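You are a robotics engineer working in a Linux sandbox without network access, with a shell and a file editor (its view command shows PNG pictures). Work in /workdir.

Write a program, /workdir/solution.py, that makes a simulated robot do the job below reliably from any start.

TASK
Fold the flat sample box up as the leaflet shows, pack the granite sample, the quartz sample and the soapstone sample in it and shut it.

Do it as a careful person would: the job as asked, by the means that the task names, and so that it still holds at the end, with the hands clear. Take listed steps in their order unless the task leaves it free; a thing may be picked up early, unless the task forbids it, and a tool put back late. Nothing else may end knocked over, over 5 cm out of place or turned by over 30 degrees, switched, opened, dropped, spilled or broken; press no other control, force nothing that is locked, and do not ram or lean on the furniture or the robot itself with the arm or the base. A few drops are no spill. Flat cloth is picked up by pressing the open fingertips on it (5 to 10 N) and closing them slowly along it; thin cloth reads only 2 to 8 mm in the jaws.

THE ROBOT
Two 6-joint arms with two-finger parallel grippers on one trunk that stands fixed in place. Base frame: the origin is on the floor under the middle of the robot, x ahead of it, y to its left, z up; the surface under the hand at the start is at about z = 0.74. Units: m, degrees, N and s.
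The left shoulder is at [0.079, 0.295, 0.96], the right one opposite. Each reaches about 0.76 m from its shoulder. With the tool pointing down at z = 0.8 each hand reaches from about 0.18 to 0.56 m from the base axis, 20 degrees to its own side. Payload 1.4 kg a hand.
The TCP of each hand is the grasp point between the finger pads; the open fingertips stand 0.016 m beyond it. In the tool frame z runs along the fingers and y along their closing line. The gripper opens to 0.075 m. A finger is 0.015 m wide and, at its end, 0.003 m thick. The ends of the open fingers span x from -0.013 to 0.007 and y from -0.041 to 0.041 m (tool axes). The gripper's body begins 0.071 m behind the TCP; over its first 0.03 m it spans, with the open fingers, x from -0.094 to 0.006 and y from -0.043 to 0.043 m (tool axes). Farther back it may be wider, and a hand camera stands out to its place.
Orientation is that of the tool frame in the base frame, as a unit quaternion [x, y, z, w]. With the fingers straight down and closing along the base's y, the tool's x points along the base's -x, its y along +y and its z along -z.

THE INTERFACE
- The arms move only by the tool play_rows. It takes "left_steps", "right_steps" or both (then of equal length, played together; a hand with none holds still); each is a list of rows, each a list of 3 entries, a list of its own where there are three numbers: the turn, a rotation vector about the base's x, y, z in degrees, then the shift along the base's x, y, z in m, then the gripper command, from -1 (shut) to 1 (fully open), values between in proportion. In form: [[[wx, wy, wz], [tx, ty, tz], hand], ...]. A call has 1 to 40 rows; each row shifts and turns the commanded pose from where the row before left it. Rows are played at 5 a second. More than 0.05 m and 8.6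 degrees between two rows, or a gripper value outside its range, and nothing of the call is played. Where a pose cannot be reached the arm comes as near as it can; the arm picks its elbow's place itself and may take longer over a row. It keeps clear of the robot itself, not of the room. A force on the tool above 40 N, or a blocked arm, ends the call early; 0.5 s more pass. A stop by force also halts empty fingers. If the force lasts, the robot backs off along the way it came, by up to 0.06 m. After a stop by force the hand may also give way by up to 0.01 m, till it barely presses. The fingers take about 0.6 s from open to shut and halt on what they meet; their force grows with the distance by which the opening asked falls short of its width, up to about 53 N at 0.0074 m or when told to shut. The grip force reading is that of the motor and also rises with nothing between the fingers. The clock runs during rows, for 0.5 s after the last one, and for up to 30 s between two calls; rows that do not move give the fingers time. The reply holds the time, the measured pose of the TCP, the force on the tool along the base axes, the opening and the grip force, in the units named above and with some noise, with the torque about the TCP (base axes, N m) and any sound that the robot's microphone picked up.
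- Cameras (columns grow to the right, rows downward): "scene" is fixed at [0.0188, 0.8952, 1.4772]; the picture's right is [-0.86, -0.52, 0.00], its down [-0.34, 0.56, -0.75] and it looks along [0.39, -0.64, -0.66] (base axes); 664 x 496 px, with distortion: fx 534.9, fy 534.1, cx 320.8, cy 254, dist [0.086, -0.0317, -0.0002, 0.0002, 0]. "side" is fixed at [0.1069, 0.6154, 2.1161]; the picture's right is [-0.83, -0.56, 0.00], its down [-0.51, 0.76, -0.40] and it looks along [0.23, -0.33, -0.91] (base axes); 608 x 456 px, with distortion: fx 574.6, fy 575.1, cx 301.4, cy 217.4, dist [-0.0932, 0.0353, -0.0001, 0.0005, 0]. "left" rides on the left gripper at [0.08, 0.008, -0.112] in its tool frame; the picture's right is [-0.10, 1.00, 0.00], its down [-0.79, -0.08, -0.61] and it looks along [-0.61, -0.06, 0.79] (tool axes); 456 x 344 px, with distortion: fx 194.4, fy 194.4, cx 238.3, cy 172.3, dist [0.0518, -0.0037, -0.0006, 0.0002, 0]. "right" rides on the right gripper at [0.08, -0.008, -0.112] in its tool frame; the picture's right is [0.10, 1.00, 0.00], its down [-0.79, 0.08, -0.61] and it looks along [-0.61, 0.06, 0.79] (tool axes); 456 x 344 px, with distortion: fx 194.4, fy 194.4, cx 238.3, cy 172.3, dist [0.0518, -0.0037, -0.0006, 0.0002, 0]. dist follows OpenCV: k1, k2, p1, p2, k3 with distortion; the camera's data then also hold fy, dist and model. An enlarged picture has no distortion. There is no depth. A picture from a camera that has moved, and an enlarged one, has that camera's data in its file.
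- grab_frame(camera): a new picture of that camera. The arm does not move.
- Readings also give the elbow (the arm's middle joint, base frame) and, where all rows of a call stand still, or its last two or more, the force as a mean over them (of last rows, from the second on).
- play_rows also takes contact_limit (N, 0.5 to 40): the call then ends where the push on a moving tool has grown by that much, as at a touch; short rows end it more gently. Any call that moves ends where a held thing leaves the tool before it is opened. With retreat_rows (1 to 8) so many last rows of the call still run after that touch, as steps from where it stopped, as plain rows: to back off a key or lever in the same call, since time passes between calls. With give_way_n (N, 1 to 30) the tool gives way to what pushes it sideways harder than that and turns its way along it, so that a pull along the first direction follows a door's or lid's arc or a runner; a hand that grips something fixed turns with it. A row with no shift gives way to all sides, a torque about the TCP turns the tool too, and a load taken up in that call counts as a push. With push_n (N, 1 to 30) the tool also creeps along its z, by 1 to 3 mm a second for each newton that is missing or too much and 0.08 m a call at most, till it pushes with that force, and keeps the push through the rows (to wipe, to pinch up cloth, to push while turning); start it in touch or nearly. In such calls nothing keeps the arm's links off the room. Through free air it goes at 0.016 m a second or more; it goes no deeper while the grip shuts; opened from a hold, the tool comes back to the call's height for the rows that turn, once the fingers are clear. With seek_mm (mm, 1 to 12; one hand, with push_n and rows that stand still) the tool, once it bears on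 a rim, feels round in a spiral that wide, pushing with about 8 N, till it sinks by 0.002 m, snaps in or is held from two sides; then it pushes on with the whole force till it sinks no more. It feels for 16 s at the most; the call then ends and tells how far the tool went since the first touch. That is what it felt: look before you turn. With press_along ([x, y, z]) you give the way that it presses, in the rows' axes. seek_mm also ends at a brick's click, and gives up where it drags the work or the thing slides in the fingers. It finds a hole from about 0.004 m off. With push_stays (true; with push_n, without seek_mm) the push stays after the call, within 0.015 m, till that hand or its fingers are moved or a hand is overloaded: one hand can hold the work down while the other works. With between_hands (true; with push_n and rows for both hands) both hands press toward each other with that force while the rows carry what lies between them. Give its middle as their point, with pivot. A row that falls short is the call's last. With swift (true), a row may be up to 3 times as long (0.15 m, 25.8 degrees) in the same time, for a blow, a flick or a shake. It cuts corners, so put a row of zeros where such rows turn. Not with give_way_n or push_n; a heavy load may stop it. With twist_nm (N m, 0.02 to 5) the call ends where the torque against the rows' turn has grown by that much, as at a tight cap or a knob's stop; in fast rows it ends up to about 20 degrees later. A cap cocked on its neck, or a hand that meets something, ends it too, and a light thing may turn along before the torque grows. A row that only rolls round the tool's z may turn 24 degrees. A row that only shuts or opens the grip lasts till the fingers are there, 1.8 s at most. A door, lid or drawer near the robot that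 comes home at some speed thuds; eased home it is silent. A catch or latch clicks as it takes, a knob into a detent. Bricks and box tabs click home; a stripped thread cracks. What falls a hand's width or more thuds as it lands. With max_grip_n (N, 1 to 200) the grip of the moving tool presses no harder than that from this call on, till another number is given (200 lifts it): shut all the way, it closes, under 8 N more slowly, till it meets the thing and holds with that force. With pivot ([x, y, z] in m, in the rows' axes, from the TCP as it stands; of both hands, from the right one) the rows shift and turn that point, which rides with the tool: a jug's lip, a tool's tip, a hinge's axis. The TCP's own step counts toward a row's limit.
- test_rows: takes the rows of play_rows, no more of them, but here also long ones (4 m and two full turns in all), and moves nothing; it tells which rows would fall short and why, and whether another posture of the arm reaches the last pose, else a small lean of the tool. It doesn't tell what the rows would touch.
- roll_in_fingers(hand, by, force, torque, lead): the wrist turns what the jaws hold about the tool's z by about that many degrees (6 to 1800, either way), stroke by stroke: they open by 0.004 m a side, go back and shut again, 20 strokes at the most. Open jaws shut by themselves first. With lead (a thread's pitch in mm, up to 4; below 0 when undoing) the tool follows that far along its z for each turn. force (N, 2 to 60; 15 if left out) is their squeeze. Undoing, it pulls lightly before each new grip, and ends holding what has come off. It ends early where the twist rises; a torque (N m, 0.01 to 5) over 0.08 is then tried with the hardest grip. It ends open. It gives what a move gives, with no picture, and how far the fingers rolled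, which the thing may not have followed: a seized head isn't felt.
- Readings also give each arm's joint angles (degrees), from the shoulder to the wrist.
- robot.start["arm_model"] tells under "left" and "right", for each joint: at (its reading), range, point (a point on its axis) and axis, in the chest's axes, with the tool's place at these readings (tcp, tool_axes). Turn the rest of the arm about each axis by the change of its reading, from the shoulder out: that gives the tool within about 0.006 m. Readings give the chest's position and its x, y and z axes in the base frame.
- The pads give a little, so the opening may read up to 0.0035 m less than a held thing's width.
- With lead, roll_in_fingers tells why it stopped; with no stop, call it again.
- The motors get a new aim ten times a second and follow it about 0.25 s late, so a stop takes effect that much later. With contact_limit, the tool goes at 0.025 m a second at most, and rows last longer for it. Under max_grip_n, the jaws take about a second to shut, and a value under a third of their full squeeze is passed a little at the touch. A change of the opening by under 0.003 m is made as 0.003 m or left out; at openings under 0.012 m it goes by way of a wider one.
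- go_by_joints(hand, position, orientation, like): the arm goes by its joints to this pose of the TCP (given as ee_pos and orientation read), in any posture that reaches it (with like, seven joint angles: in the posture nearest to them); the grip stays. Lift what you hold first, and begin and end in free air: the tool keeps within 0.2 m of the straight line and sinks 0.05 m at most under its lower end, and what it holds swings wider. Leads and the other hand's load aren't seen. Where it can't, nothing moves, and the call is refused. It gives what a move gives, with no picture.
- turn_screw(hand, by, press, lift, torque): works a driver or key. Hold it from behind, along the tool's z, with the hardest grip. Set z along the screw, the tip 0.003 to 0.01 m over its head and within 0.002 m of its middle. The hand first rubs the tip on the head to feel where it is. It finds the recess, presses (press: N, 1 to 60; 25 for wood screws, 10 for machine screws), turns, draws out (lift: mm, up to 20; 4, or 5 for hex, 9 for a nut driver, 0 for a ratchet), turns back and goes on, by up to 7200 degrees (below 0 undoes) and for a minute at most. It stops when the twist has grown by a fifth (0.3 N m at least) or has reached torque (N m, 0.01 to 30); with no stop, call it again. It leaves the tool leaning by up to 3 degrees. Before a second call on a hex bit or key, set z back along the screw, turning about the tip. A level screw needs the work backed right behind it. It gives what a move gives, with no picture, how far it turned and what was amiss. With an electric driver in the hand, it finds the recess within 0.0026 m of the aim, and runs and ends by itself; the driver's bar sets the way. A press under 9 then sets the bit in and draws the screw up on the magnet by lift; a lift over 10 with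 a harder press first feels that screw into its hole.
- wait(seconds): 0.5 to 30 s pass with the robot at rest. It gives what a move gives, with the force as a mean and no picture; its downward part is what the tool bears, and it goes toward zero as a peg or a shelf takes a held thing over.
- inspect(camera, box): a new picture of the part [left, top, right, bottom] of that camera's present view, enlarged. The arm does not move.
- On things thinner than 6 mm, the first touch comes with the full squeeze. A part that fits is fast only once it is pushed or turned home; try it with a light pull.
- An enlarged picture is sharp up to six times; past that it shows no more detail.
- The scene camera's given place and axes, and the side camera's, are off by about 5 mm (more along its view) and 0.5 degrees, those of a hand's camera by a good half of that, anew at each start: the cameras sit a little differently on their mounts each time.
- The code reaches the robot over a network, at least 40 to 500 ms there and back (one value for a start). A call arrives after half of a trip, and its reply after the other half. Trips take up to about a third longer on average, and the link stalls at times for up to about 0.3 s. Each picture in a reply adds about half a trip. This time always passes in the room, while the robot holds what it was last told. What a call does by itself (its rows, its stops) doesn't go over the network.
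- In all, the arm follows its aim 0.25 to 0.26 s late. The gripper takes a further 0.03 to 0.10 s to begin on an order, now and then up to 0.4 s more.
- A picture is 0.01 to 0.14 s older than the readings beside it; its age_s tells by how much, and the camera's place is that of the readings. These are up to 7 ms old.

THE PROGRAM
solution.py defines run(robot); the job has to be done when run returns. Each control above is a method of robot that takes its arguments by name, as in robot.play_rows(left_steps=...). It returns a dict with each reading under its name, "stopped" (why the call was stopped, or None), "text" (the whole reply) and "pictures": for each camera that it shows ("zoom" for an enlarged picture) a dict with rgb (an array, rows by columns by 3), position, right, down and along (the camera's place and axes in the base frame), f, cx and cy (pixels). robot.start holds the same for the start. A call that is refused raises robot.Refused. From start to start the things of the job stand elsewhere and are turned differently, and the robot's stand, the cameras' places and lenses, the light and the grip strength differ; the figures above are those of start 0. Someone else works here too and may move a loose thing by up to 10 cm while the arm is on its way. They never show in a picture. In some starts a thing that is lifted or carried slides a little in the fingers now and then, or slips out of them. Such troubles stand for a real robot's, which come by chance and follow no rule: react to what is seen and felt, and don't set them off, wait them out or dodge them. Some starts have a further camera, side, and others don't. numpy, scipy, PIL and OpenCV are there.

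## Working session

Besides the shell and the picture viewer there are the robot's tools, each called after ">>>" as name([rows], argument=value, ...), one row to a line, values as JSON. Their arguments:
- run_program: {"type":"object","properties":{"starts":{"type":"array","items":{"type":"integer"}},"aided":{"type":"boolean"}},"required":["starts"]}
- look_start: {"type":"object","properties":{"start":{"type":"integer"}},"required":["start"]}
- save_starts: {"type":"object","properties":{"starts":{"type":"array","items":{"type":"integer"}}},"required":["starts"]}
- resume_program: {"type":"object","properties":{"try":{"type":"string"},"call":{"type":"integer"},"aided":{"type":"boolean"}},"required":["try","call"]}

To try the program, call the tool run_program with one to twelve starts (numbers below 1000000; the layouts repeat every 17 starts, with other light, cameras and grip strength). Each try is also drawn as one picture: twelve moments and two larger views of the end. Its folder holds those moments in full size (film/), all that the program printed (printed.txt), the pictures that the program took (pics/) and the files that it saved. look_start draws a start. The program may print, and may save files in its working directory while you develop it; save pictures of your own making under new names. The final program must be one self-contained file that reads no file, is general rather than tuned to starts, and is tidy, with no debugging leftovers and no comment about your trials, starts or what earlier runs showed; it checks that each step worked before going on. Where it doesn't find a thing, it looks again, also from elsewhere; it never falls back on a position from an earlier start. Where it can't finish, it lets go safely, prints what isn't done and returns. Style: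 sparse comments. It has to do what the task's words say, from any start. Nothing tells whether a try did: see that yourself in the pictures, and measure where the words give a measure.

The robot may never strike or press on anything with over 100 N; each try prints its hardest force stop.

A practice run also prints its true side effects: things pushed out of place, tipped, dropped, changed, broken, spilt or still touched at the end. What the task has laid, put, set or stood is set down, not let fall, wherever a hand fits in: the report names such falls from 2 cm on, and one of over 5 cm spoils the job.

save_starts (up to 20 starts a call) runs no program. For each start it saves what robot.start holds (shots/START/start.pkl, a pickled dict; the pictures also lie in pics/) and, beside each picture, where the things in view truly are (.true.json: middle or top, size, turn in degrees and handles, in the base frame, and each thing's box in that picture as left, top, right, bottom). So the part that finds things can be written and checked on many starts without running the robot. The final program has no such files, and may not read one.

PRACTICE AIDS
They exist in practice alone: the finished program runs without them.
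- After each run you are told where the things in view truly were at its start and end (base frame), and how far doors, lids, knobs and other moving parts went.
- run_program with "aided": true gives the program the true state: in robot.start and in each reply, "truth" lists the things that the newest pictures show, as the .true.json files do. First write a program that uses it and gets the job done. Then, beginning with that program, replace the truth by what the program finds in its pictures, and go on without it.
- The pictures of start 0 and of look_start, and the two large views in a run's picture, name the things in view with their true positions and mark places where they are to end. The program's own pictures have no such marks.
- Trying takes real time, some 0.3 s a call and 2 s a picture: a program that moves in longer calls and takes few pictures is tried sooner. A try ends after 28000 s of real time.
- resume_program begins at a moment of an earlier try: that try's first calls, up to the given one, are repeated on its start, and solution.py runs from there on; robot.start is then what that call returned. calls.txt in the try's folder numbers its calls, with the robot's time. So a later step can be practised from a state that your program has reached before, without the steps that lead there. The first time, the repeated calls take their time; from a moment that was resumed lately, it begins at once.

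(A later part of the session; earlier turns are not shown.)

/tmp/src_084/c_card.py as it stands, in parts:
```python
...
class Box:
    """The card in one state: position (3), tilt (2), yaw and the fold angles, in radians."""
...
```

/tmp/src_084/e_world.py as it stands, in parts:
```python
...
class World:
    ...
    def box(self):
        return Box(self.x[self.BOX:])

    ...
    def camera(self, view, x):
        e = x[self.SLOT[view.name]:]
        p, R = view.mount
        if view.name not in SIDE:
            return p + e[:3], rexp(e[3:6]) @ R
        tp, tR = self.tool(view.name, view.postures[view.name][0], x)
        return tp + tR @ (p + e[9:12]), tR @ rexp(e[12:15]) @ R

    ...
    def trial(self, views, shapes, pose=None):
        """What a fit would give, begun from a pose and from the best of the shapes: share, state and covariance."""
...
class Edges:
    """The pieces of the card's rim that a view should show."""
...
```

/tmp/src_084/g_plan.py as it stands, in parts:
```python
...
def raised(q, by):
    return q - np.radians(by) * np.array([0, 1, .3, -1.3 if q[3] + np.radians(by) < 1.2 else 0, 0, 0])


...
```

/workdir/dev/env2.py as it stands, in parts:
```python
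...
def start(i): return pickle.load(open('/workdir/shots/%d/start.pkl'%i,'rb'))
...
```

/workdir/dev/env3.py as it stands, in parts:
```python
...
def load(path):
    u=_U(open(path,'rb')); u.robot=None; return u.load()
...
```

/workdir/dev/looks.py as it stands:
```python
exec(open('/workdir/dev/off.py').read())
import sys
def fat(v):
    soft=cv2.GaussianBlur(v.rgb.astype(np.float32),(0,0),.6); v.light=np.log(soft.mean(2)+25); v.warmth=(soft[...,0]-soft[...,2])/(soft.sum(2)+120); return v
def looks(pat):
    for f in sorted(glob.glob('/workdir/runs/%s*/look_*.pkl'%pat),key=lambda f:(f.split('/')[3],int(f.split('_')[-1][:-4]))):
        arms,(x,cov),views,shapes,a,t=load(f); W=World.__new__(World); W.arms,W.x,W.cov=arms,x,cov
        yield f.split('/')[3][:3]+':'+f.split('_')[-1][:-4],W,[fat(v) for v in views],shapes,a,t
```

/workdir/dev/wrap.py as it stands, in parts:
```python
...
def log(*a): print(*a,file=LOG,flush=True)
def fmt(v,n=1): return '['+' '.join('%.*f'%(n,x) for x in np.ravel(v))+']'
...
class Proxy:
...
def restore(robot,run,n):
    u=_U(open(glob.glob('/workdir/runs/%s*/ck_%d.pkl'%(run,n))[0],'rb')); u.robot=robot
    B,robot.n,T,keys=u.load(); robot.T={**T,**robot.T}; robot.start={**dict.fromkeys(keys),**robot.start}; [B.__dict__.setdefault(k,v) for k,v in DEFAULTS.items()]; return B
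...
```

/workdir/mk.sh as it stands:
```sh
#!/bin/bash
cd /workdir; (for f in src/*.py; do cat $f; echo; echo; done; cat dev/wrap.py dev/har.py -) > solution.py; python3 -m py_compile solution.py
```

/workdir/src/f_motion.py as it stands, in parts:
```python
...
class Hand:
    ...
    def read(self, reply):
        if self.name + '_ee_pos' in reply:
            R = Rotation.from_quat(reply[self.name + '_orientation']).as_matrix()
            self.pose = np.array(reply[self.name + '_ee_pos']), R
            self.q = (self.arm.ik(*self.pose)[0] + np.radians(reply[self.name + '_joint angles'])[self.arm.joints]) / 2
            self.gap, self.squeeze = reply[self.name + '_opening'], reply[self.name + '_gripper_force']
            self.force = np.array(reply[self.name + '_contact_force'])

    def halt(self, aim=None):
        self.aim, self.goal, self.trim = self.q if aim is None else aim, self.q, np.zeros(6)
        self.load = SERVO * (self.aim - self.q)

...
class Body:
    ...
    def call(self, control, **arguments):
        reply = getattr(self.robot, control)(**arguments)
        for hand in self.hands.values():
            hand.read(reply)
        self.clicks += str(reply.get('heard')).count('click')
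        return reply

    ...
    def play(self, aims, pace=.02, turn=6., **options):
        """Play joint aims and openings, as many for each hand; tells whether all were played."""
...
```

```bash
cd /workdir && cat > /tmp/e1.py <<'E'
exec(open('/workdir/dev/looks.py').read())
for run in ('079_start1','079_start2','079_start3','079_start4','084_start2','084_start4','084_start5','084_start6','084_start7','084_start8','084_start9','084_start10'):
    fs=sorted(glob.glob('/workdir/runs/%s/ck_*.pkl'%run),key=lambda f:int(f.split('_')[-1][:-4]))
    for f in (fs[0],fs[-1]):
        B=load(f)[0]; x=B.world.x; sd=np.sqrt(np.diag(B.world.cov))
        print(run,f.split('/')[-1],'L',fmt(np.degrees(x[:6])),fmt(x[6:9]*1000,0),'cam',fmt(x[9:12]*1000,0),fmt(np.degrees(x[12:15])),'R',fmt(np.degrees(x[15:21])),fmt(x[21:24]*1000,0))
E
OMP_NUM_THREADS=1 python3 /tmp/e1.py; ./lg 090 200 | head -40
```

```text
079_start1 ck_21.pkl L [0.4 -2.1 -0.4 -1.1 1.6 0.2] [-7 -3 -6] cam [-1 0 1] [-0.3 0.1 -0.0] R [0.2 -0.8 -0.7 -1.5 0.5 3.7] [-7 3 2]
079_start1 ck_627.pkl L [0.6 -2.3 0.5 -1.9 1.7 0.5] [-5 -2 -3] cam [-1 0 1] [-0.3 0.1 -0.1] R [0.0 -1.1 -0.3 -1.8 0.2 3.5] [-4 2 2]
079_start2 ck_21.pkl L [-0.1 -2.0 0.4 -2.0 -1.8 2.1] [-9 6 -1] cam [-2 2 -1] [0.0 -0.3 -0.1] R [0.5 -0.9 -0.2 -1.4 -0.8 1.2] [-8 -1 1]
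079_start2 ck_120.pkl L [0.0 -1.7 0.8 -2.5 -1.8 2.2] [-9 6 1] cam [-1 2 -1] [0.0 -0.3 -0.1] R [0.5 -0.9 -0.2 -1.4 -0.8 1.2] [-8 -0 1]
079_start3 ck_21.pkl L [-0.1 -2.5 -0.4 3.0 -1.2 -0.4] [14 -2 -10] cam [0 3 -0] [0.0 -0.2 -0.1] R [0.5 -1.0 -0.1 -1.8 1.6 2.8] [-4 -2 1]
079_start3 ck_642.pkl L [-0.1 -2.3 1.7 0.9 -1.2 -0.4] [12 -2 -2] cam [1 3 -0] [-0.1 -0.3 -0.1] R [0.4 -1.5 0.0 -1.5 1.2 2.6] [-3 -1 -2]
079_start4 ck_21.pkl L [-0.2 -1.6 0.4 -8.5 -0.7 3.3] [-35 8 2] cam [-3 1 4] [-0.0 -0.2 -0.1] R [0.1 -0.8 -0.2 -0.4 -0.3 -0.7] [-1 7 1]
079_start4 ck_272.pkl L [0.0 -2.5 2.3 -10.0 -0.6 3.4] [-33 8 7] cam [-4 1 4] [-0.1 0.2 -0.1] R [0.2 -1.5 0.3 -0.6 -0.5 -0.5] [-1 7 0]
084_start2 ck_21.pkl L [-0.1 -2.0 0.4 -1.8 -1.9 2.0] [-8 5 -2] cam [-2 2 -1] [0.1 -0.3 -0.1] R [0.5 -0.9 -0.0 -1.5 -0.8 1.2] [-8 -1 1]
084_start2 ck_630.pkl L [-0.2 -2.0 1.0 -2.4 -1.8 2.0] [-8 5 -0] cam [-1 3 -1] [0.1 -0.3 -0.1] R [-0.2 -1.1 0.2 -1.2 -1.1 0.4] [-7 3 1]
084_start4 ck_21.pkl L [-0.3 -1.5 0.3 -8.5 -0.8 3.2] [-36 7 2] cam [-3 1 4] [-0.0 -0.2 -0.1] R [0.2 -0.9 -0.3 -0.3 -0.3 -0.6] [-1 6 1]
084_start4 ck_265.pkl L [-0.0 -2.2 1.7 -9.6 -0.6 3.4] [-35 7 6] cam [-4 1 4] [0.1 0.1 -0.1] R [0.1 -1.6 0.6 -0.7 -0.5 -0.6] [0 6 0]
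084_start5 ck_21.pkl L [-0.2 -2.5 -0.4 0.6 -2.2 1.6] [3 6 -8] cam [-0 -1 -1] [-0.1 -0.2 -0.0] R [0.5 -1.1 -0.3 -0.9 1.5 -0.1] [-8 5 -0]
084_start5 ck_667.pkl L [-0.0 -2.2 1.4 -1.3 -1.8 2.0] [1 6 -1] cam [-0 -0 -1] [0.2 -0.2 -0.0] R [0.1 -1.5 0.6 -1.4 1.4 -0.6] [-6 8 1]
084_start6 ck_21.pkl L [-0.1 -1.4 -0.6 0.9 0.5 -0.8] [-1 -4 -2] cam [-2 -2 1] [-0.2 -0.2 0.0] R [0.7 -1.5 -0.4 -4.0 0.9 2.0] [-19 -1 -4]
084_start6 ck_261.pkl L [-0.0 -2.0 0.4 0.2 0.4 -0.8] [-0 -5 -3] cam [-2 -2 1] [-0.3 0.1 -0.0] R [0.7 -1.7 -0.3 -3.9 0.8 1.9] [-18 -2 -4]
084_start7 ck_21.pkl L [0.6 -2.0 0.5 2.2 1.6 -0.9] [13 -0 -4] cam [-3 -1 2] [-0.2 -0.1 -0.0] R [0.5 -1.8 0.6 1.6 0.4 1.8] [8 5 -5]
084_start7 ck_638.pkl L [0.6 -1.9 1.0 1.7 1.7 -0.7] [11 -0 -2] cam [-2 -1 2] [-0.0 -0.2 -0.0] R [0.1 -2.2 1.4 1.3 -0.1 1.3] [10 6 -4]
084_start8 ck_21.pkl L [-0.0 -2.0 -0.1 4.6 0.6 0.7] [19 2 -8] cam [-3 2 3] [-0.1 -0.2 -0.0] R [-0.3 -1.2 0.0 4.9 -1.3 0.1] [21 4 -1]
084_start8 ck_179.pkl L [-0.0 -2.3 1.1 3.6 0.6 0.7] [19 1 -5] cam [-4 2 3] [-0.2 -0.1 -0.1] R [-0.4 -1.5 0.0 5.0 -1.4 -0.0] [22 4 -3]
084_start9 ck_21.pkl L [-0.3 -1.9 -0.1 1.9 0.1 -2.6] [9 -0 -3] cam [4 3 -5] [0.1 -0.2 0.0] R [0.1 -0.7 -0.1 1.6 -1.9 4.5] [11 -2 -3]
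084_start9 ck_655.pkl L [-0.2 -1.6 -0.0 1.4 -0.0 -2.6] [8 -1 -3] cam [4 3 -6] [-0.1 -0.1 -0.0] R [-0.3 -1.4 1.1 1.0 -2.3 4.1] [13 -0 -3]
084_start10 ck_21.pkl L [-0.3 -2.2 0.6 3.4 -1.7 -0.9] [21 -1 -6] cam [-1 2 -4] [-0.0 -0.3 0.0] R [0.3 -1.4 -1.0 -4.7 -0.0 -1.0] [-19 3 -3]
084_start10 ck_175.pkl L [-0.3 -2.4 1.3 2.8 -1.6 -0.8] [19 -1 -4] cam [-1 2 -4] [-0.1 -0.3 0.0] R [0.3 -1.1 -0.3 -5.4 0.0 -1.1] [-20 3 1]
#### 090_start4
resumed 084_start4 120
bench [0.371 0.354 -188.000] 0.65 cost 0.27 
drag left ('left', 0, 0, -1) 18 18 [0.042 -0.089 79.751]
   relax #121 left [-0.6 2.0 -2.8 4.8 -2.8 1.5]
ears {'left front ear': -12, 'left back ear': 12, 'right front ear': 0, 'right back ear': 12} 0.88
pin [367.6 90.4 747.1] [0.29 0.51 -0.81] [-0.87 0.50 0.00]
   @ above #135 true [374 357] 171.0 est [371 358] -189.3 l tip [171 577 272] F [3 2 1] r tip [365 90 15] F [1 1 2] r lag 8mm 1deg q[-0 1 0 -1 -0 -0]
   @ pinned #137 true [374 357] 171.0 est [371 358] -189.3 l tip [171 577 272] F [2 2 0] r tip [368 92 12] F [-1 -2 24] r lag 143mm 24deg q[0 8 4 12 1 -0]
   @ waited #139 true [374 357] 171.0 est [371 358] -189.3 l tip [170 577 272] F [1 2 2] r tip [367 92 12] F [-2 -2 26] r lag 143mm 24deg q[0 8 4 12 2 -0]
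   relax #140 left [0.5 -1.1 2.7 -3.5 0.8 1.3]
  look #141 le 0.39 [-32 -13 1] -14/-15 sc 7 8 [-16] 
   settle #143 g [21.7 -3.6 20.9]
   @ settle #144 true [377 357] 170.0 est [342 344] -187.5 l tip [502 429 39] F [-2 -2 9] r tip [367 92 13] F [-4 -2 24] r lag 143mm 24deg q[0 8 4 12 1 -1]
TROUBLE the left hand has come down on something
   at #144 left=47 lfe=-5 lbe=-5 right=76
end left=47 lfe=-5 lbe=-5 right=76
```

```bash
cd /workdir && cat dev/show.py; cat > /tmp/e2.py <<'E'
exec(open('/workdir/dev/looks.py').read())
def draw(v,box,col,img,k=2):
    e=Edges(v,box)
    for uv,h in zip(e.uv,e.half):
        cv2.line(img,tuple(((uv-h)*k).astype(int)),tuple(((uv+h)*k).astype(int)),col,1)
for tag,W,views,shapes,a,t in looks('090_start4'):
    if not tag.endswith('141'): continue
    v=views[0]; k=2
    img=cv2.resize(v.rgb,None,fx=k,fy=k).copy()
    v.p,v.R=W.camera(v,W.x)
    draw(v,W.box,(0,255,0),img)
    print(np.degrees(v.postures['left'][0]), W.box.p, W.box.yaw, t['centre'],t['yaw'], np.sqrt(np.diag(W.cov))[42:48])
    tr=W.trial(views,shapes); print('first',tr[0],Box(tr[1][42:]).p,Box(tr[1][42:]).yaw)
    img2=cv2.resize(v.rgb,None,fx=k,fy=k).copy()
    v.p,v.R=W.camera(v,tr[1]); draw(v,Box(tr[1][42:]),(0,255,0),img2)
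    cv2.imwrite('/tmp/a.png',np.hstack([img,img2])[...,::-1])
E
OMP_NUM_THREADS=1 python3 /tmp/e2.py
```

```text
exec(open('/workdir/dev/looks.py').read())
def overlay(v,box,scale=2):
    im=cv2.resize(v.rgb,None,fx=scale,fy=scale,interpolation=cv2.INTER_CUBIC).copy()
    m=cv2.resize(v.blind,None,fx=scale,fy=scale,interpolation=cv2.INTER_NEAREST)>0; im[m]=(im[m]*.6+np.array([0,0,90])).astype(np.uint8)
    e=Edges(v,box); off,found=e.search(2.5*e.sigma)
    for uv,h,f in zip(e.uv,e.half,found):
        cv2.line(im,tuple(((uv-h+.5)*scale*16).astype(int)),tuple(((uv+h+.5)*scale*16).astype(int)),(0,255,0) if f else (255,0,0),1,cv2.LINE_AA,4)
    return im
def sheet(ims,w=700,path='/tmp/a.png',cols=2):
    ims=[cv2.resize(i,(w,w*3//4),interpolation=cv2.INTER_AREA) for i in ims]
    while len(ims)%cols: ims.append(ims[0]*0)
    cv2.imwrite(path,np.vstack([np.hstack(ims[i:i+cols]) for i in range(0,len(ims),cols)])[...,::-1])
def truebox_of(W,a,t):
    b=W.box.folded(a); return b.placed(np.array(t['centre']),t['yaw']) if t else b
if __name__=='__main__' and len(sys.argv)>2:
    ims=[]
    for tag,W,views,shapes,a,t in looks(sys.argv[1]):
        if tag.split(':')[1] in sys.argv[2:]:
            for v in views: v.p,v.R=W.camera(v,W.x)
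            ims+=[overlay(v,W.box) for v in views[:2]]
            tr=W.trial(views,shapes); W.x,W.cov=tr[1:]
            for v in views: v.p,v.R=W.camera(v,W.x)
            ims+=[overlay(v,W.box) for v in views[:2]]; print(tag,tr[0],short(W.box.angle),'|',short(a))
    sheet(ims)
[-16.1013  64.057   44.0679  79.3041 101.0749  59.8006] [0.3707 0.3578 0.74  ] -189.33128662838473 [0.374, 0.357, 0.742] 171.0 [0.0049 0.0047 0.0001 0.0001 0.0001 0.022 ]
first 0.015151515151515152 [0.369  0.3584 0.74  ] -188.74474091237892
```

View /tmp/a.png

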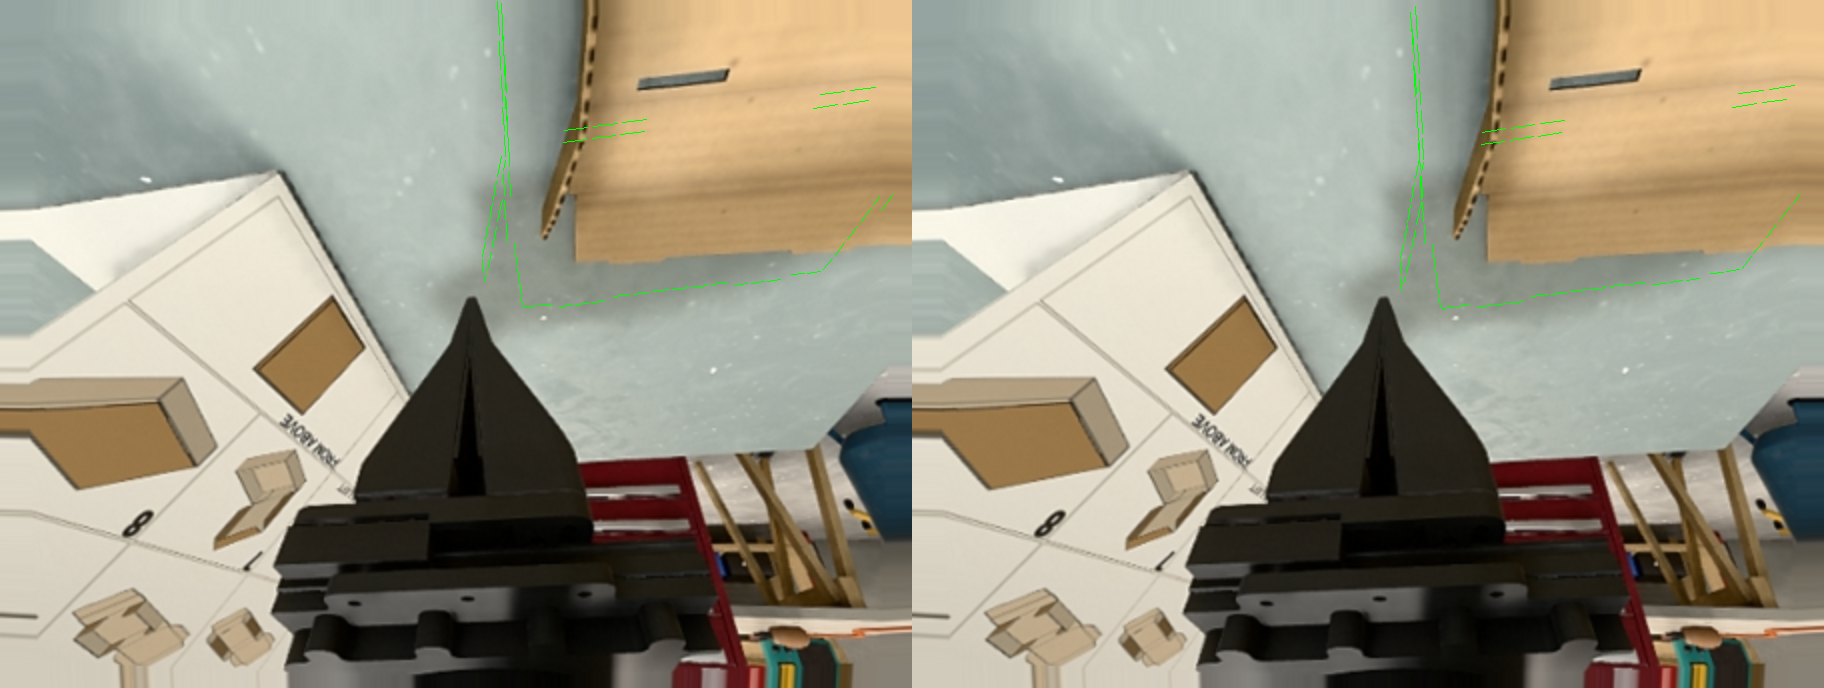

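```bash
cd /workdir && sed -n 118,146p runs/090_start4/calls.txt | cut -c1-200; ls runs/090_start4/pics | tail -12; cat runs/090_start4/pics/$(ls runs/090_start4/pics | grep left.json | tail -1) | head -c 900
```

```text
118 226.9 s grab_frame
119 227.2 s inspect
120 229.2 s play_rows
121 240.6 s play_rows
122 240.8 s grab_frame
123 242.5 s play_rows
124 244.6 s play_rows
125 252.3 s play_rows
126 253.4 s play_rows
127 255.1 s play_rows
128 255.3 s grab_frame
129 255.6 s inspect
130 255.9 s inspect
131 268.1 s play_rows
132 272.1 s play_rows
133 272.3 s grab_frame
134 273.9 s play_rows
135 274.1 s inspect
136 278.6 s play_rows
137 278.7 s inspect
138 282.6 s wait
139 282.8 s inspect
140 286.4 s play_rows
141 286.6 s grab_frame
142 288.5 s play_rows
143 290.2 s play_rows
144 290.4 s inspect
160_right.json
160_right.png
162_zoom.json
162_zoom.png
164_zoom.json
164_zoom.png
167_zoom.json
167_zoom.png
169_left.json
169_left.png
172_zoom.json
172_zoom.png
{"position": [0.4968, 0.3294, 0.932], "right": [-0.9304, 0.329, 0.1616], "down": [0.3434, 0.6287, 0.6977], "along": [0.1279, 0.7046, -0.698], "f": 194.4, "cx": 238.3, "cy": 172.3, "fy": 194.4, "dist": [0.0518, -0.0037, -0.0006, 0.0002, 0], "model": "radial", "age_s": 0.109}
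```

```bash
cd /workdir && ./mk.sh <<'E'
def run(robot):
    log(robot.start['left_joint angles'],robot.start['left_ee_pos'],robot.start['left_contact_force'])
    for k in range(3):
        r=robot.grab_frame(camera='left'); log(r['clock'],r['left_joint angles'],r['left_ee_pos'],r['left_contact_force'],r['pictures']['left'].get('age_s'))
        r=robot.wait(seconds=.5); log(r['clock'],r['left_joint angles'],r['left_ee_pos'],r['left_contact_force'])
    robot.inspect(camera='scene',box=[100,100,400,350])
E
```

```text
(no output)
```

>>> resume_program(try="090_start4", call=140, aided=true)

```text
start 4: the program crashed; ended at 287 s after 1 calls; force stops 0; side effects: sample box lid is still touched; sample box flap is still touched; picture: runs/092_start4/film.png
truly, at the start (base frame, m): flat sample box middle [0.419, 0.265, 0.741], turned -108.0 degrees; granite sample middle [0.484, -0.012, 0.764], turned -104.0 degrees; flat sample box inside top [0.42, 0.264, 0.743], turned -108.0 degrees; quartz sample middle [0.462, -0.086, 0.764], turned -109.0 degrees; soapstone sample middle [0.441, -0.161, 0.764], turned -105.0 degrees; flat sample box right front ear middle [0.282, 0.185, 0.741], turned to -0.0 degrees (shut 90.0, open 0.0); flat sample box right side middle [0.383, 0.152, 0.741], turned to 0.0 degrees (shut 90.0, open 0.0); flat sample box front wall middle [0.32, 0.296, 0.741], turned to -0.0 degrees (shut 90.0, open 0.0); flat sample box wall top middle [0.297, 0.304, 0.741], turned to -0.0 degrees (shut 90.0, open 0.0); flat sample box inner wall middle [0.273, 0.311, 0.741], turned to -0.0 degrees (shut 90.0, open 0.0); flat sample box right back ear middle [0.48, 0.121, 0.741], turned to 0.0 degrees (shut 90.0, open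 0.0); flat sample box back wall middle [0.517, 0.233, 0.741], turned to -0.0 degrees (shut 90.0, open 0.0); flat sample box left front ear middle [0.354, 0.409, 0.741], turned to -0.0 degrees (shut 90.0, open 0.0); flat sample box left side middle [0.455, 0.377, 0.741], turned to 0.0 degrees (shut 90.0, open 0.0); flat sample box right lid wing middle [0.58, 0.099, 0.741], turned to 0.0 degrees (shut 90.0, open 0.0); flat sample box left back ear middle [0.552, 0.346, 0.741], turned to 0.0 degrees (shut 90.0, open 0.0)
truly, at the end (base frame, m): flat sample box middle [0.374, 0.357, 0.742], turned 171.0 degrees; granite sample middle [0.484, -0.012, 0.764], turned -104.0 degrees; flat sample box inside top [0.374, 0.355, 0.743], turned 171.0 degrees; quartz sample middle [0.462, -0.086, 0.764], turned -109.0 degrees; soapstone sample middle [0.441, -0.161, 0.764], turned -105.0 degrees; flat sample box lid flap middle [0.328, 0.066, 0.741], turned to 0.0 degrees (shut 90.0, open 0.0); flat sample box lid middle [0.343, 0.158, 0.741], turned to 0.0 degrees (shut 90.0, open 0.0); flat sample box left front ear middle [0.495, 0.443, 0.762], turned to -14.7 degrees (shut 90.0, open 0.0); flat sample box left lid wing middle [0.449, 0.138, 0.741], turned to 0.0 degrees (shut 90.0, open 0.0); flat sample box left side middle [0.472, 0.341, 0.763], turned to 84.8 degrees (shut 90.0, open 0.0); flat sample box right lid wing middle [0.235, 0.172, 0.742], turned to 0.0 degrees (shut 90.0, open 0.0); flat sample box front wall middle [0.391, 0.459, 0.742], turned to -0.0 degrees (shut 90.0, open 0.0); flat sample box back wall middle [0.358, 0.255, 0.742], turned to -0.0 degrees (shut 90.0, open 0.0); flat sample box wall top middle [0.394, 0.483, 0.742], turned to 0.0 degrees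 (shut 90.0, open 0.0); flat sample box inner wall middle [0.398, 0.507, 0.742], turned to 0.0 degrees (shut 90.0, open 0.0); stone sample board middle [0.462, -0.086, 0.747], turned -106.0 degrees
truly, parts that move: flat sample box right front ear turns from 90 (shut) to 0 (open) degrees: -0 at the start, -0 to 0.6 on the way, 0.6 at the end; flat sample box right side turns from 90 (shut) to 0 (open) degrees: 0 at the start, 0 to 76.6 on the way, 76.3 at the end; flat sample box front wall turns from 90 (shut) to 0 (open) degrees: -0 at the start, -0 to -0 on the way, -0 at the end; flat sample box wall top turns from 90 (shut) to 0 (open) degrees: -0 at the start, -0 to -0 on the way, 0 at the end; flat sample box inner wall turns from 90 (shut) to 0 (open) degrees: -0 at the start, -0 to -0 on the way, 0 at the end; flat sample box right back ear turns from 90 (shut) to 0 (open) degrees: 0 at the start, 0 to 0.7 on the way, 0.7 at the end; flat sample box back wall turns from 90 (shut) to 0 (open) degrees: -0 at the start, -0 to 0.9 on the way, -0 at the end; flat sample box left front ear turns from 90 (shut) to 0 (open) degrees: -0 at the start, -14.7 to -0 on the way, -14.7 at the end
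Traceback (most recent call last):
  File "solution.py", line 2331, in run
    r=robot.grab_frame(camera='left'); log(r['clock'],r['left_joint angles'],r['left_ee_pos'],r['left_contact_force'],r['pictures']['left'].get('age_s'))
                                           ~^^^^^^^^^
KeyError: 'clock'
```

```bash
cd /workdir && cat runs/092_start4/log.txt; ./mk.sh <<'E'
def run(robot):
    log(robot.start['left_joint angles'],robot.start['left_ee_pos'],robot.start['left_contact_force'])
    for k in range(3):
        r=robot.grab_frame(camera='left'); log({a:b for a,b in r.items() if a not in ('truth','pictures','text')}); p=r['pictures']['left']; log(p['position'],p['along'],p.get('age_s'))
        r=robot.wait(seconds=.5); log(r['clock'],r['left_joint angles'],r['left_ee_pos'],r['left_contact_force'])
    robot.inspect(camera='scene',box=[100,100,400,350])
E
```

```text
[-15.9, 62.4, 0.0, 43.9, 79.1, 101.2, 59.9] [0.5045, 0.4215, 0.8295] [-8.4, -2.0, 0.2]
```

>>> resume_program(try="090_start4", call=140, aided=false)

```text
start 4: the program ran to its end; ended at 291 s after 7 calls; force stops 0; side effects: sample box lid is still touched; sample box flap is still touched; picture: runs/093_start4/film.png
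truly, at the start (base frame, m): flat sample box middle [0.419, 0.265, 0.741], turned -108.0 degrees; granite sample middle [0.484, -0.012, 0.764], turned -104.0 degrees; flat sample box inside top [0.42, 0.264, 0.743], turned -108.0 degrees; quartz sample middle [0.462, -0.086, 0.764], turned -109.0 degrees; soapstone sample middle [0.441, -0.161, 0.764], turned -105.0 degrees; flat sample box right front ear middle [0.282, 0.185, 0.741], turned to -0.0 degrees (shut 90.0, open 0.0); flat sample box right side middle [0.383, 0.152, 0.741], turned to 0.0 degrees (shut 90.0, open 0.0); flat sample box front wall middle [0.32, 0.296, 0.741], turned to -0.0 degrees (shut 90.0, open 0.0); flat sample box wall top middle [0.297, 0.304, 0.741], turned to -0.0 degrees (shut 90.0, open 0.0); flat sample box inner wall middle [0.273, 0.311, 0.741], turned to -0.0 degrees (shut 90.0, open 0.0); flat sample box right back ear middle [0.48, 0.121, 0.741], turned to 0.0 degrees (shut 90.0, open 0.0); flat sample box back wall middle [0.517, 0.233, 0.741], turned to -0.0 degrees (shut 90.0, open 0.0); flat sample box left front ear middle [0.354, 0.409, 0.741], turned to -0.0 degrees (shut 90.0, open 0.0); flat sample box left side middle [0.455, 0.377, 0.741], turned to 0.0 degrees (shut 90.0, open 0.0); flat sample box right lid wing middle [0.58, 0.099, 0.741], turned to 0.0 degrees (shut 90.0, open 0.0); flat sample box left back ear middle [0.552, 0.346, 0.741], turned to 0.0 degrees (shut 90.0, open 0.0)
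truly, at the end (base frame, m): flat sample box middle [0.374, 0.357, 0.742], turned 171.0 degrees; granite sample middle [0.484, -0.012, 0.764], turned -104.0 degrees; flat sample box inside top [0.374, 0.355, 0.743], turned 171.0 degrees; quartz sample middle [0.462, -0.086, 0.764], turned -109.0 degrees; soapstone sample middle [0.441, -0.161, 0.764], turned -105.0 degrees; flat sample box lid flap middle [0.328, 0.066, 0.741], turned to 0.0 degrees (shut 90.0, open 0.0); flat sample box left front ear middle [0.495, 0.443, 0.762], turned to -14.7 degrees (shut 90.0, open 0.0); flat sample box lid middle [0.343, 0.158, 0.741], turned to 0.0 degrees (shut 90.0, open 0.0); flat sample box left lid wing middle [0.449, 0.138, 0.741], turned to 0.0 degrees (shut 90.0, open 0.0); flat sample box left side middle [0.472, 0.341, 0.763], turned to 84.8 degrees (shut 90.0, open 0.0); flat sample box front wall middle [0.391, 0.459, 0.742], turned to -0.0 degrees (shut 90.0, open 0.0); flat sample box wall top middle [0.394, 0.483, 0.742], turned to 0.0 degrees (shut 90.0, open 0.0); flat sample box inner wall middle [0.398, 0.507, 0.742], turned to 0.0 degrees (shut 90.0, open 0.0); flat sample box right lid wing middle [0.235, 0.172, 0.742], turned to 0.0 degrees (shut 90.0, open 0.0); flat sample box back wall middle [0.358, 0.255, 0.742], turned to -0.0 degrees (shut 90.0, open 0.0); stone sample board middle [0.462, -0.086, 0.747], turned -106.0 degrees
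truly, parts that move: flat sample box right front ear turns from 90 (shut) to 0 (open) degrees: -0 at the start, -0 to -0 on the way, -0 at the end; flat sample box right side turns from 90 (shut) to 0 (open) degrees: 0 at the start, 0 to 0 on the way, 0 at the end; flat sample box front wall turns from 90 (shut) to 0 (open) degrees: -0 at the start, -0 to -0 on the way, -0 at the end; flat sample box wall top turns from 90 (shut) to 0 (open) degrees: -0 at the start, -0 to -0 on the way, 0 at the end; flat sample box inner wall turns from 90 (shut) to 0 (open) degrees: -0 at the start, -0 to -0 on the way, 0 at the end; flat sample box right back ear turns from 90 (shut) to 0 (open) degrees: 0 at the start, 0 to 0 on the way, 0 at the end; flat sample box back wall turns from 90 (shut) to 0 (open) degrees: -0 at the start, -0 to -0 on the way, -0 at the end; flat sample box left front ear turns from 90 (shut) to 0 (open) degrees: -0 at the start, -14.7 to -0 on the way, -14.7 at the end
```

```bash
cd /workdir && ./lg '' 400; ls runs/093*/pics | tail -8
```

```text
#### 093_start4
[-15.9, 62.4, 0.0, 43.9, 79.1, 101.2, 59.9] [0.5045, 0.4215, 0.8295] [-8.4, -2.0, 0.2]
{'stopped': None, 'taken': ''}
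[0.4967 0.3293 0.9321] [ 0.1282  0.7046 -0.698 ] 0.109
287.9 [-15.8, 62.4, 0.0, 43.2, 77.9, 101.2, 59.9] [0.5129, 0.4231, 0.8316] [1.3, 0.5, 1.1]
{'stopped': None, 'taken': ''}
[0.4968 0.329  0.931 ] [ 0.1276  0.7041 -0.6986] 0.1
289.4 [-15.8, 62.4, 0.0, 43.3, 77.9, 101.2, 59.9] [0.5128, 0.4231, 0.8315] [2.1, 0.3, 1.4]
{'stopped': None, 'taken': ''}
[0.4967 0.329  0.9308] [ 0.1273  0.704  -0.6987] 0.09
290.9 [-15.8, 62.4, 0.0, 43.3, 77.9, 101.2, 59.9] [0.5127, 0.423, 0.8313] [2.5, 0.4, 2.0]
172_left.json
172_left.png
174_left.json
174_left.png
176_left.json
176_left.png
178_zoom.json
178_zoom.png
```

```bash
cd /workdir && python3 - <<'E'
import cv2,numpy as np
d='runs/093_start4/pics/'
a=[cv2.imread(d+n) for n in('172_left.png','174_left.png')]; z=cv2.imread(d+'178_zoom.png')
a=[cv2.resize(i,(600,452)) for i in a]+[cv2.resize(z,(600,452))]
cv2.imwrite('/tmp/a.png',np.hstack(a))
E
```

```text
(no output)
```

View /tmp/a.png

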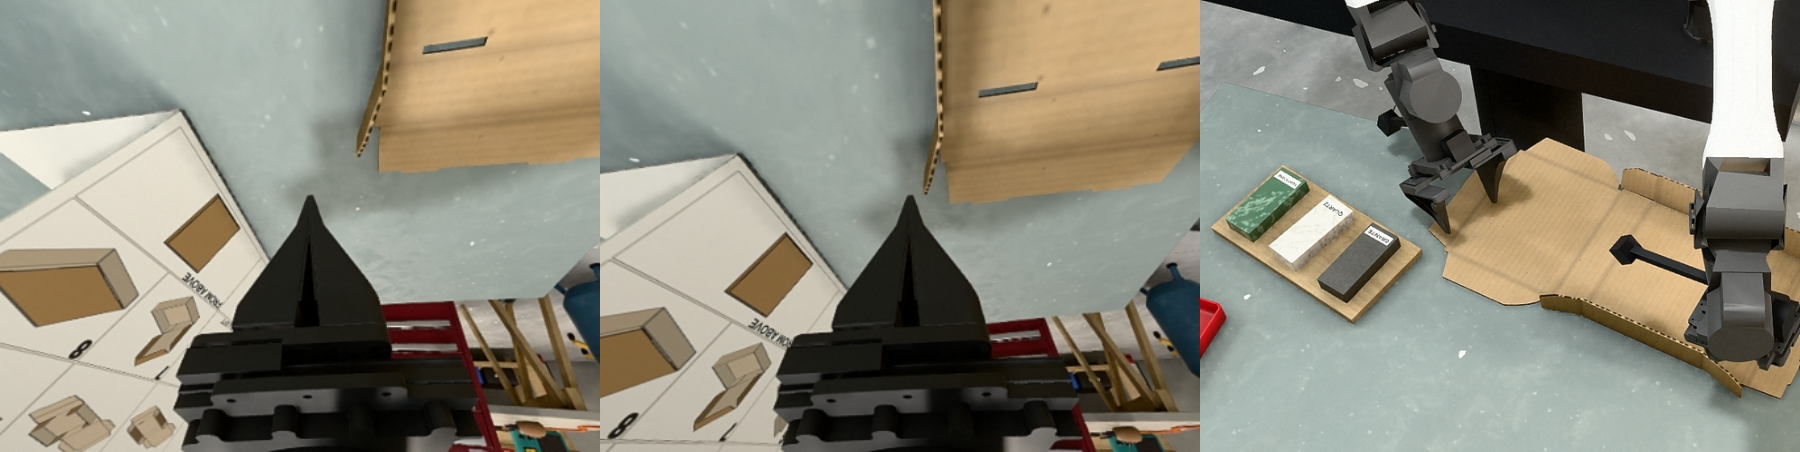

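```bash
cd /workdir && ./mk.sh <<'E'
def run(robot):
    ims=[]
    for k in range(9):
        r=robot.grab_frame(camera='left'); p=r['pictures']['left']; ims.append((p['rgb'],p['position'],p.get('age_s')))
    r=robot.wait(seconds=.5); log(r['clock']-robot.start['clock'])
    ref=cv2.cvtColor(np.ascontiguousarray(ims[-1][0][...,:3]),cv2.COLOR_RGB2GRAY)
    for im,p,age in ims:
        g=cv2.cvtColor(np.ascontiguousarray(im[...,:3]),cv2.COLOR_RGB2GRAY)
        fl=cv2.DISOpticalFlow_create(2).calc(ref,g,None)[20:140,260:400].reshape(-1,2)
        log(np.median(fl,0),p,age)
E
```

```text
(no output)
```

>>> resume_program(try="090_start4", call=140, aided=false)

```text
start 4: the program ran to its end; ended at 290 s after 10 calls; force stops 0; side effects: sample box lid is still touched; sample box flap is still touched; picture: runs/094_start4/film.png
truly, at the start (base frame, m): flat sample box middle [0.419, 0.265, 0.741], turned -108.0 degrees; granite sample middle [0.484, -0.012, 0.764], turned -104.0 degrees; flat sample box inside top [0.42, 0.264, 0.743], turned -108.0 degrees; quartz sample middle [0.462, -0.086, 0.764], turned -109.0 degrees; soapstone sample middle [0.441, -0.161, 0.764], turned -105.0 degrees; flat sample box right front ear middle [0.282, 0.185, 0.741], turned to -0.0 degrees (shut 90.0, open 0.0); flat sample box right side middle [0.383, 0.152, 0.741], turned to 0.0 degrees (shut 90.0, open 0.0); flat sample box front wall middle [0.32, 0.296, 0.741], turned to -0.0 degrees (shut 90.0, open 0.0); flat sample box wall top middle [0.297, 0.304, 0.741], turned to -0.0 degrees (shut 90.0, open 0.0); flat sample box inner wall middle [0.273, 0.311, 0.741], turned to -0.0 degrees (shut 90.0, open 0.0); flat sample box right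 back ear middle [0.48, 0.121, 0.741], turned to 0.0 degrees (shut 90.0, open 0.0); flat sample box back wall middle [0.517, 0.233, 0.741], turned to -0.0 degrees (shut 90.0, open 0.0); flat sample box left front ear middle [0.354, 0.409, 0.741], turned to -0.0 degrees (shut 90.0, open 0.0); flat sample box left side middle [0.455, 0.377, 0.741], turned to 0.0 degrees (shut 90.0, open 0.0); flat sample box right lid wing middle [0.58, 0.099, 0.741], turned to 0.0 degrees (shut 90.0, open 0.0); flat sample box left back ear middle [0.552, 0.346, 0.741], turned to 0.0 degrees (shut 90.0, open 0.0)
truly, at the end (base frame, m): flat sample box middle [0.374, 0.357, 0.742], turned 171.0 degrees; granite sample middle [0.484, -0.012, 0.764], turned -104.0 degrees; flat sample box inside top [0.374, 0.355, 0.743], turned 171.0 degrees; quartz sample middle [0.462, -0.086, 0.764], turned -109.0 degrees; soapstone sample middle [0.441, -0.161, 0.764], turned -105.0 degrees; flat sample box lid flap middle [0.328, 0.066, 0.741], turned to 0.0 degrees (shut 90.0, open 0.0); flat sample box left front ear middle [0.495, 0.443, 0.762], turned to -14.7 degrees (shut 90.0, open 0.0); flat sample box lid middle [0.343, 0.158, 0.741], turned to 0.0 degrees (shut 90.0, open 0.0); flat sample box left lid wing middle [0.449, 0.138, 0.741], turned to 0.0 degrees (shut 90.0, open 0.0); flat sample box left side middle [0.472, 0.341, 0.763], turned to 84.8 degrees (shut 90.0, open 0.0); flat sample box front wall middle [0.391, 0.459, 0.742], turned to -0.0 degrees (shut 90.0, open 0.0); flat sample box wall top middle [0.394, 0.483, 0.742], turned to 0.0 degrees (shut 90.0, open 0.0); flat sample box inner wall middle [0.398, 0.507, 0.742], turned to 0.0 degrees (shut 90.0, open 0.0);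 flat sample box right lid wing middle [0.235, 0.172, 0.742], turned to 0.0 degrees (shut 90.0, open 0.0); flat sample box back wall middle [0.358, 0.255, 0.742], turned to -0.0 degrees (shut 90.0, open 0.0); stone sample board middle [0.462, -0.086, 0.747], turned -106.0 degrees
truly, parts that move: flat sample box right front ear turns from 90 (shut) to 0 (open) degrees: -0 at the start, -0 to -0 on the way, -0 at the end; flat sample box right side turns from 90 (shut) to 0 (open) degrees: 0 at the start, 0 to 0 on the way, 0 at the end; flat sample box front wall turns from 90 (shut) to 0 (open) degrees: -0 at the start, -0 to -0 on the way, -0 at the end; flat sample box wall top turns from 90 (shut) to 0 (open) degrees: -0 at the start, -0 to -0 on the way, 0 at the end; flat sample box inner wall turns from 90 (shut) to 0 (open) degrees: -0 at the start, -0 to -0 on the way, 0 at the end; flat sample box right back ear turns from 90 (shut) to 0 (open) degrees: 0 at the start, 0 to 0 on the way, 0 at the end; flat sample box back wall turns from 90 (shut) to 0 (open) degrees: -0 at the start, -0 to -0 on the way, -0 at the end; flat sample box left front ear turns from 90 (shut) to 0 (open) degrees: -0 at the start, -14.7 to -0 on the way, -14.7 at the end
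```

```bash
cd /workdir && ./lg '' 400; tail -12 runs/094*/calls.txt
```

```text
#### 094_start4
3.900000000000034
[ 31.7307 -28.934 ] [0.4967 0.3293 0.9321] 0.109
[ 31.7221 -27.5361] [0.4979 0.3292 0.9325] 0.109
[ 19.4866 -16.0753] [0.4978 0.3292 0.9324] 0.099
[ 8.3817 -6.9299] [0.4978 0.3292 0.9323] 0.099
[ 0.1138 -0.2029] [0.4966 0.329  0.931 ] 0.099
[ 0.1206 -0.1739] [0.4966 0.329  0.931 ] 0.1
[ 0.0688 -0.1173] [0.4965 0.329  0.9309] 0.113
[ 0.0718 -0.0638] [0.4965 0.329  0.9309] 0.113
[0. 0.] [0.4965 0.329  0.9309] 0.103
139 282.8 s inspect
140 286.4 s play_rows
141 286.6 s grab_frame
142 286.9 s grab_frame
143 287.2 s grab_frame
144 287.5 s grab_frame
145 287.8 s grab_frame
146 288.1 s grab_frame
147 288.4 s grab_frame
148 288.7 s grab_frame
149 289.0 s grab_frame
150 290.3 s wait
```

```bash
cd /workdir && ./mk.sh <<'E'
def run(robot):
    global CUR
    robot=Proxy(robot); B=CUR=restore(robot,'084_start4',120)
    B.call('wait',seconds=2)
    for h in B.hands.values(): h.halt()
    H=B.hands['left']; q0=H.q.copy()
    def test(tag,qa,qb,still=0):
        B.play({'left':[(qa,None)]}); B.call('wait',seconds=1)
        n=int(abs(qb-qa).max()/.08)+2
        B.play({'left':[(qa+(qb-qa)*t,None) for t in list(np.linspace(0,1,n)[1:])+[1]*still]},pace=.04,turn=8)
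        log(tag,'q-aim',fmt(np.degrees(H.q-qb)),'F',H.force)
        ims=[B.call('grab_frame',camera='left')['pictures']['left'] for k in range(6)]
        B.call('wait',seconds=1); log('     later',fmt(np.degrees(H.q-qb)))
        G=[cv2.cvtColor(np.ascontiguousarray(p['rgb'][...,:3]),cv2.COLOR_RGB2GRAY) for p in ims]
        log('    ',*[fmt(np.median(cv2.DISOpticalFlow_create(2).calc(G[-1],g,None)[20:140,260:400].reshape(-1,2),0)) for g in G])
    test('same',raised(q0,12),q0)
    q1=q0-np.radians([-12,10,-10,0,0,0])
    test('other',raised(q1,12),q1)
    q2=np.radians([0,20,80,60,90,0])
    test('up',raised(q2,12),q2)
    test('turn',q2-np.radians([25,0,0,0,0,0]),q2)
E
```

```text
(no output)
```

>>> resume_program(try="090_start4", call=140, aided=false)

```text
start 4: the program ran to its end; ended at 326 s after 41 calls; force stops 0; side effects: sample box lid is still touched; sample box flap is still touched; picture: runs/095_start4/film.png
truly, at the start (base frame, m): flat sample box middle [0.419, 0.265, 0.741], turned -108.0 degrees; granite sample middle [0.484, -0.012, 0.764], turned -104.0 degrees; flat sample box inside top [0.42, 0.264, 0.743], turned -108.0 degrees; quartz sample middle [0.462, -0.086, 0.764], turned -109.0 degrees; soapstone sample middle [0.441, -0.161, 0.764], turned -105.0 degrees; flat sample box right front ear middle [0.282, 0.185, 0.741], turned to -0.0 degrees (shut 90.0, open 0.0); flat sample box right side middle [0.383, 0.152, 0.741], turned to 0.0 degrees (shut 90.0, open 0.0); flat sample box front wall middle [0.32, 0.296, 0.741], turned to -0.0 degrees (shut 90.0, open 0.0); flat sample box wall top middle [0.297, 0.304, 0.741], turned to -0.0 degrees (shut 90.0, open 0.0); flat sample box inner wall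 middle [0.273, 0.311, 0.741], turned to -0.0 degrees (shut 90.0, open 0.0); flat sample box right back ear middle [0.48, 0.121, 0.741], turned to 0.0 degrees (shut 90.0, open 0.0); flat sample box back wall middle [0.517, 0.233, 0.741], turned to -0.0 degrees (shut 90.0, open 0.0); flat sample box left front ear middle [0.354, 0.409, 0.741], turned to -0.0 degrees (shut 90.0, open 0.0); flat sample box left side middle [0.455, 0.377, 0.741], turned to 0.0 degrees (shut 90.0, open 0.0); flat sample box right lid wing middle [0.58, 0.099, 0.741], turned to 0.0 degrees (shut 90.0, open 0.0); flat sample box left back ear middle [0.552, 0.346, 0.741], turned to 0.0 degrees (shut 90.0, open 0.0)
truly, at the end (base frame, m): flat sample box middle [0.374, 0.357, 0.742], turned 171.0 degrees; granite sample middle [0.484, -0.012, 0.764], turned -104.0 degrees; flat sample box inside top [0.374, 0.355, 0.743], turned 171.0 degrees; quartz sample middle [0.462, -0.086, 0.764], turned -109.0 degrees; soapstone sample middle [0.441, -0.161, 0.764], turned -105.0 degrees; flat sample box lid flap middle [0.328, 0.066, 0.741], turned to 0.0 degrees (shut 90.0, open 0.0); flat sample box lid middle [0.343, 0.158, 0.741], turned to 0.0 degrees (shut 90.0, open 0.0); flat sample box left lid wing middle [0.449, 0.138, 0.741], turned to 0.1 degrees (shut 90.0, open 0.0); flat sample box right lid wing middle [0.235, 0.172, 0.742], turned to 0.0 degrees (shut 90.0, open 0.0); flat sample box back wall middle [0.358, 0.255, 0.742], turned to -0.0 degrees (shut 90.0, open 0.0); stone sample board middle [0.462, -0.086, 0.747], turned -106.0 degrees; flat sample box left back ear middle [0.462, 0.24, 0.762], turned to -14.7 degrees (shut 90.0, open 0.0); flat sample box right back ear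 middle [0.258, 0.271, 0.762], turned to 0.7 degrees (shut 90.0, open 0.0); flat sample box left side middle [0.472, 0.341, 0.763], turned to 84.8 degrees (shut 90.0, open 0.0); flat sample box left front ear middle [0.495, 0.444, 0.762], turned to -14.7 degrees (shut 90.0, open 0.0); flat sample box front wall middle [0.39, 0.459, 0.742], turned to -0.0 degrees (shut 90.0, open 0.0)
truly, parts that move: flat sample box right front ear turns from 90 (shut) to 0 (open) degrees: -0 at the start, -0 to -0 on the way, -0 at the end; flat sample box right side turns from 90 (shut) to 0 (open) degrees: 0 at the start, 0 to 76.3 on the way, 76.3 at the end; flat sample box front wall turns from 90 (shut) to 0 (open) degrees: -0 at the start, -0 to -0 on the way, -0 at the end; flat sample box wall top turns from 90 (shut) to 0 (open) degrees: -0 at the start, -0 to -0 on the way, 0 at the end; flat sample box inner wall turns from 90 (shut) to 0 (open) degrees: -0 at the start, -0 to -0 on the way, 0 at the end; flat sample box right back ear turns from 90 (shut) to 0 (open) degrees: 0 at the start, 0 to 0.7 on the way, 0.7 at the end; flat sample box back wall turns from 90 (shut) to 0 (open) degrees: -0 at the start, -0 to -0 on the way, -0 at the end; flat sample box left front ear turns from 90 (shut) to 0 (open) degrees: -0 at the start, -14.7 to -0 on the way, -14.7 at the end
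```

```bash
cd /workdir && ./lg '' 400
```

```text
#### 095_start4
same q-aim [-0.0 -0.2 0.4 -0.3 0.2 0.1] F [-3.3 -1.1  1.2]
     later [-0.0 0.0 0.1 -0.0 0.2 0.1]
     [0.1 -0.2] [0.1 -0.1] [0.1 -0.1] [0.0 -0.1] [-0.0 0.0] [0.0 0.0]
other q-aim [-0.0 -0.8 1.3 -0.7 0.2 0.2] F [-7.8  0.1 -1.3]
     later [-0.0 -0.7 1.3 -0.8 0.2 0.2]
     [0.0 -0.1] [0.0 -0.1] [0.0 -0.1] [0.0 -0.1] [0.0 -0.0] [0.0 0.0]
up q-aim [0.3 -1.2 2.3 -1.5 0.8 0.4] F [-2.1  1.1 -0.8]
     later [0.3 -1.2 2.3 -1.5 0.8 0.4]
     [0.1 -0.1] [0.1 -0.1] [0.1 -0.0] [0.1 -0.0] [0.1 -0.0] [0.0 0.0]
turn q-aim [0.1 0.2 2.1 -2.1 0.5 -0.0] F [2.9 0.4 0.9]
     later [0.2 0.2 2.2 -2.1 0.5 0.2]
     [0.3 -0.7] [-0.0 -0.0] [0.0 0.0] [0.0 -0.0] [-0.0 0.0] [0.0 0.0]
```

```bash
cd /workdir && ./mk.sh <<'E'
def run(robot):
    for k in range(6): robot.grab_frame(camera=('side','scene')[k%2])
E
ls runs/090_start4/film | head -20
```

```text
00_0s.png
01_19s.png
02_59s.png
03_76s.png
04_92s.png
05_113s.png
06_134s.png
07_162s.png
08_182s.png
09_219s.png
10_253s.png
11_291s.png
```

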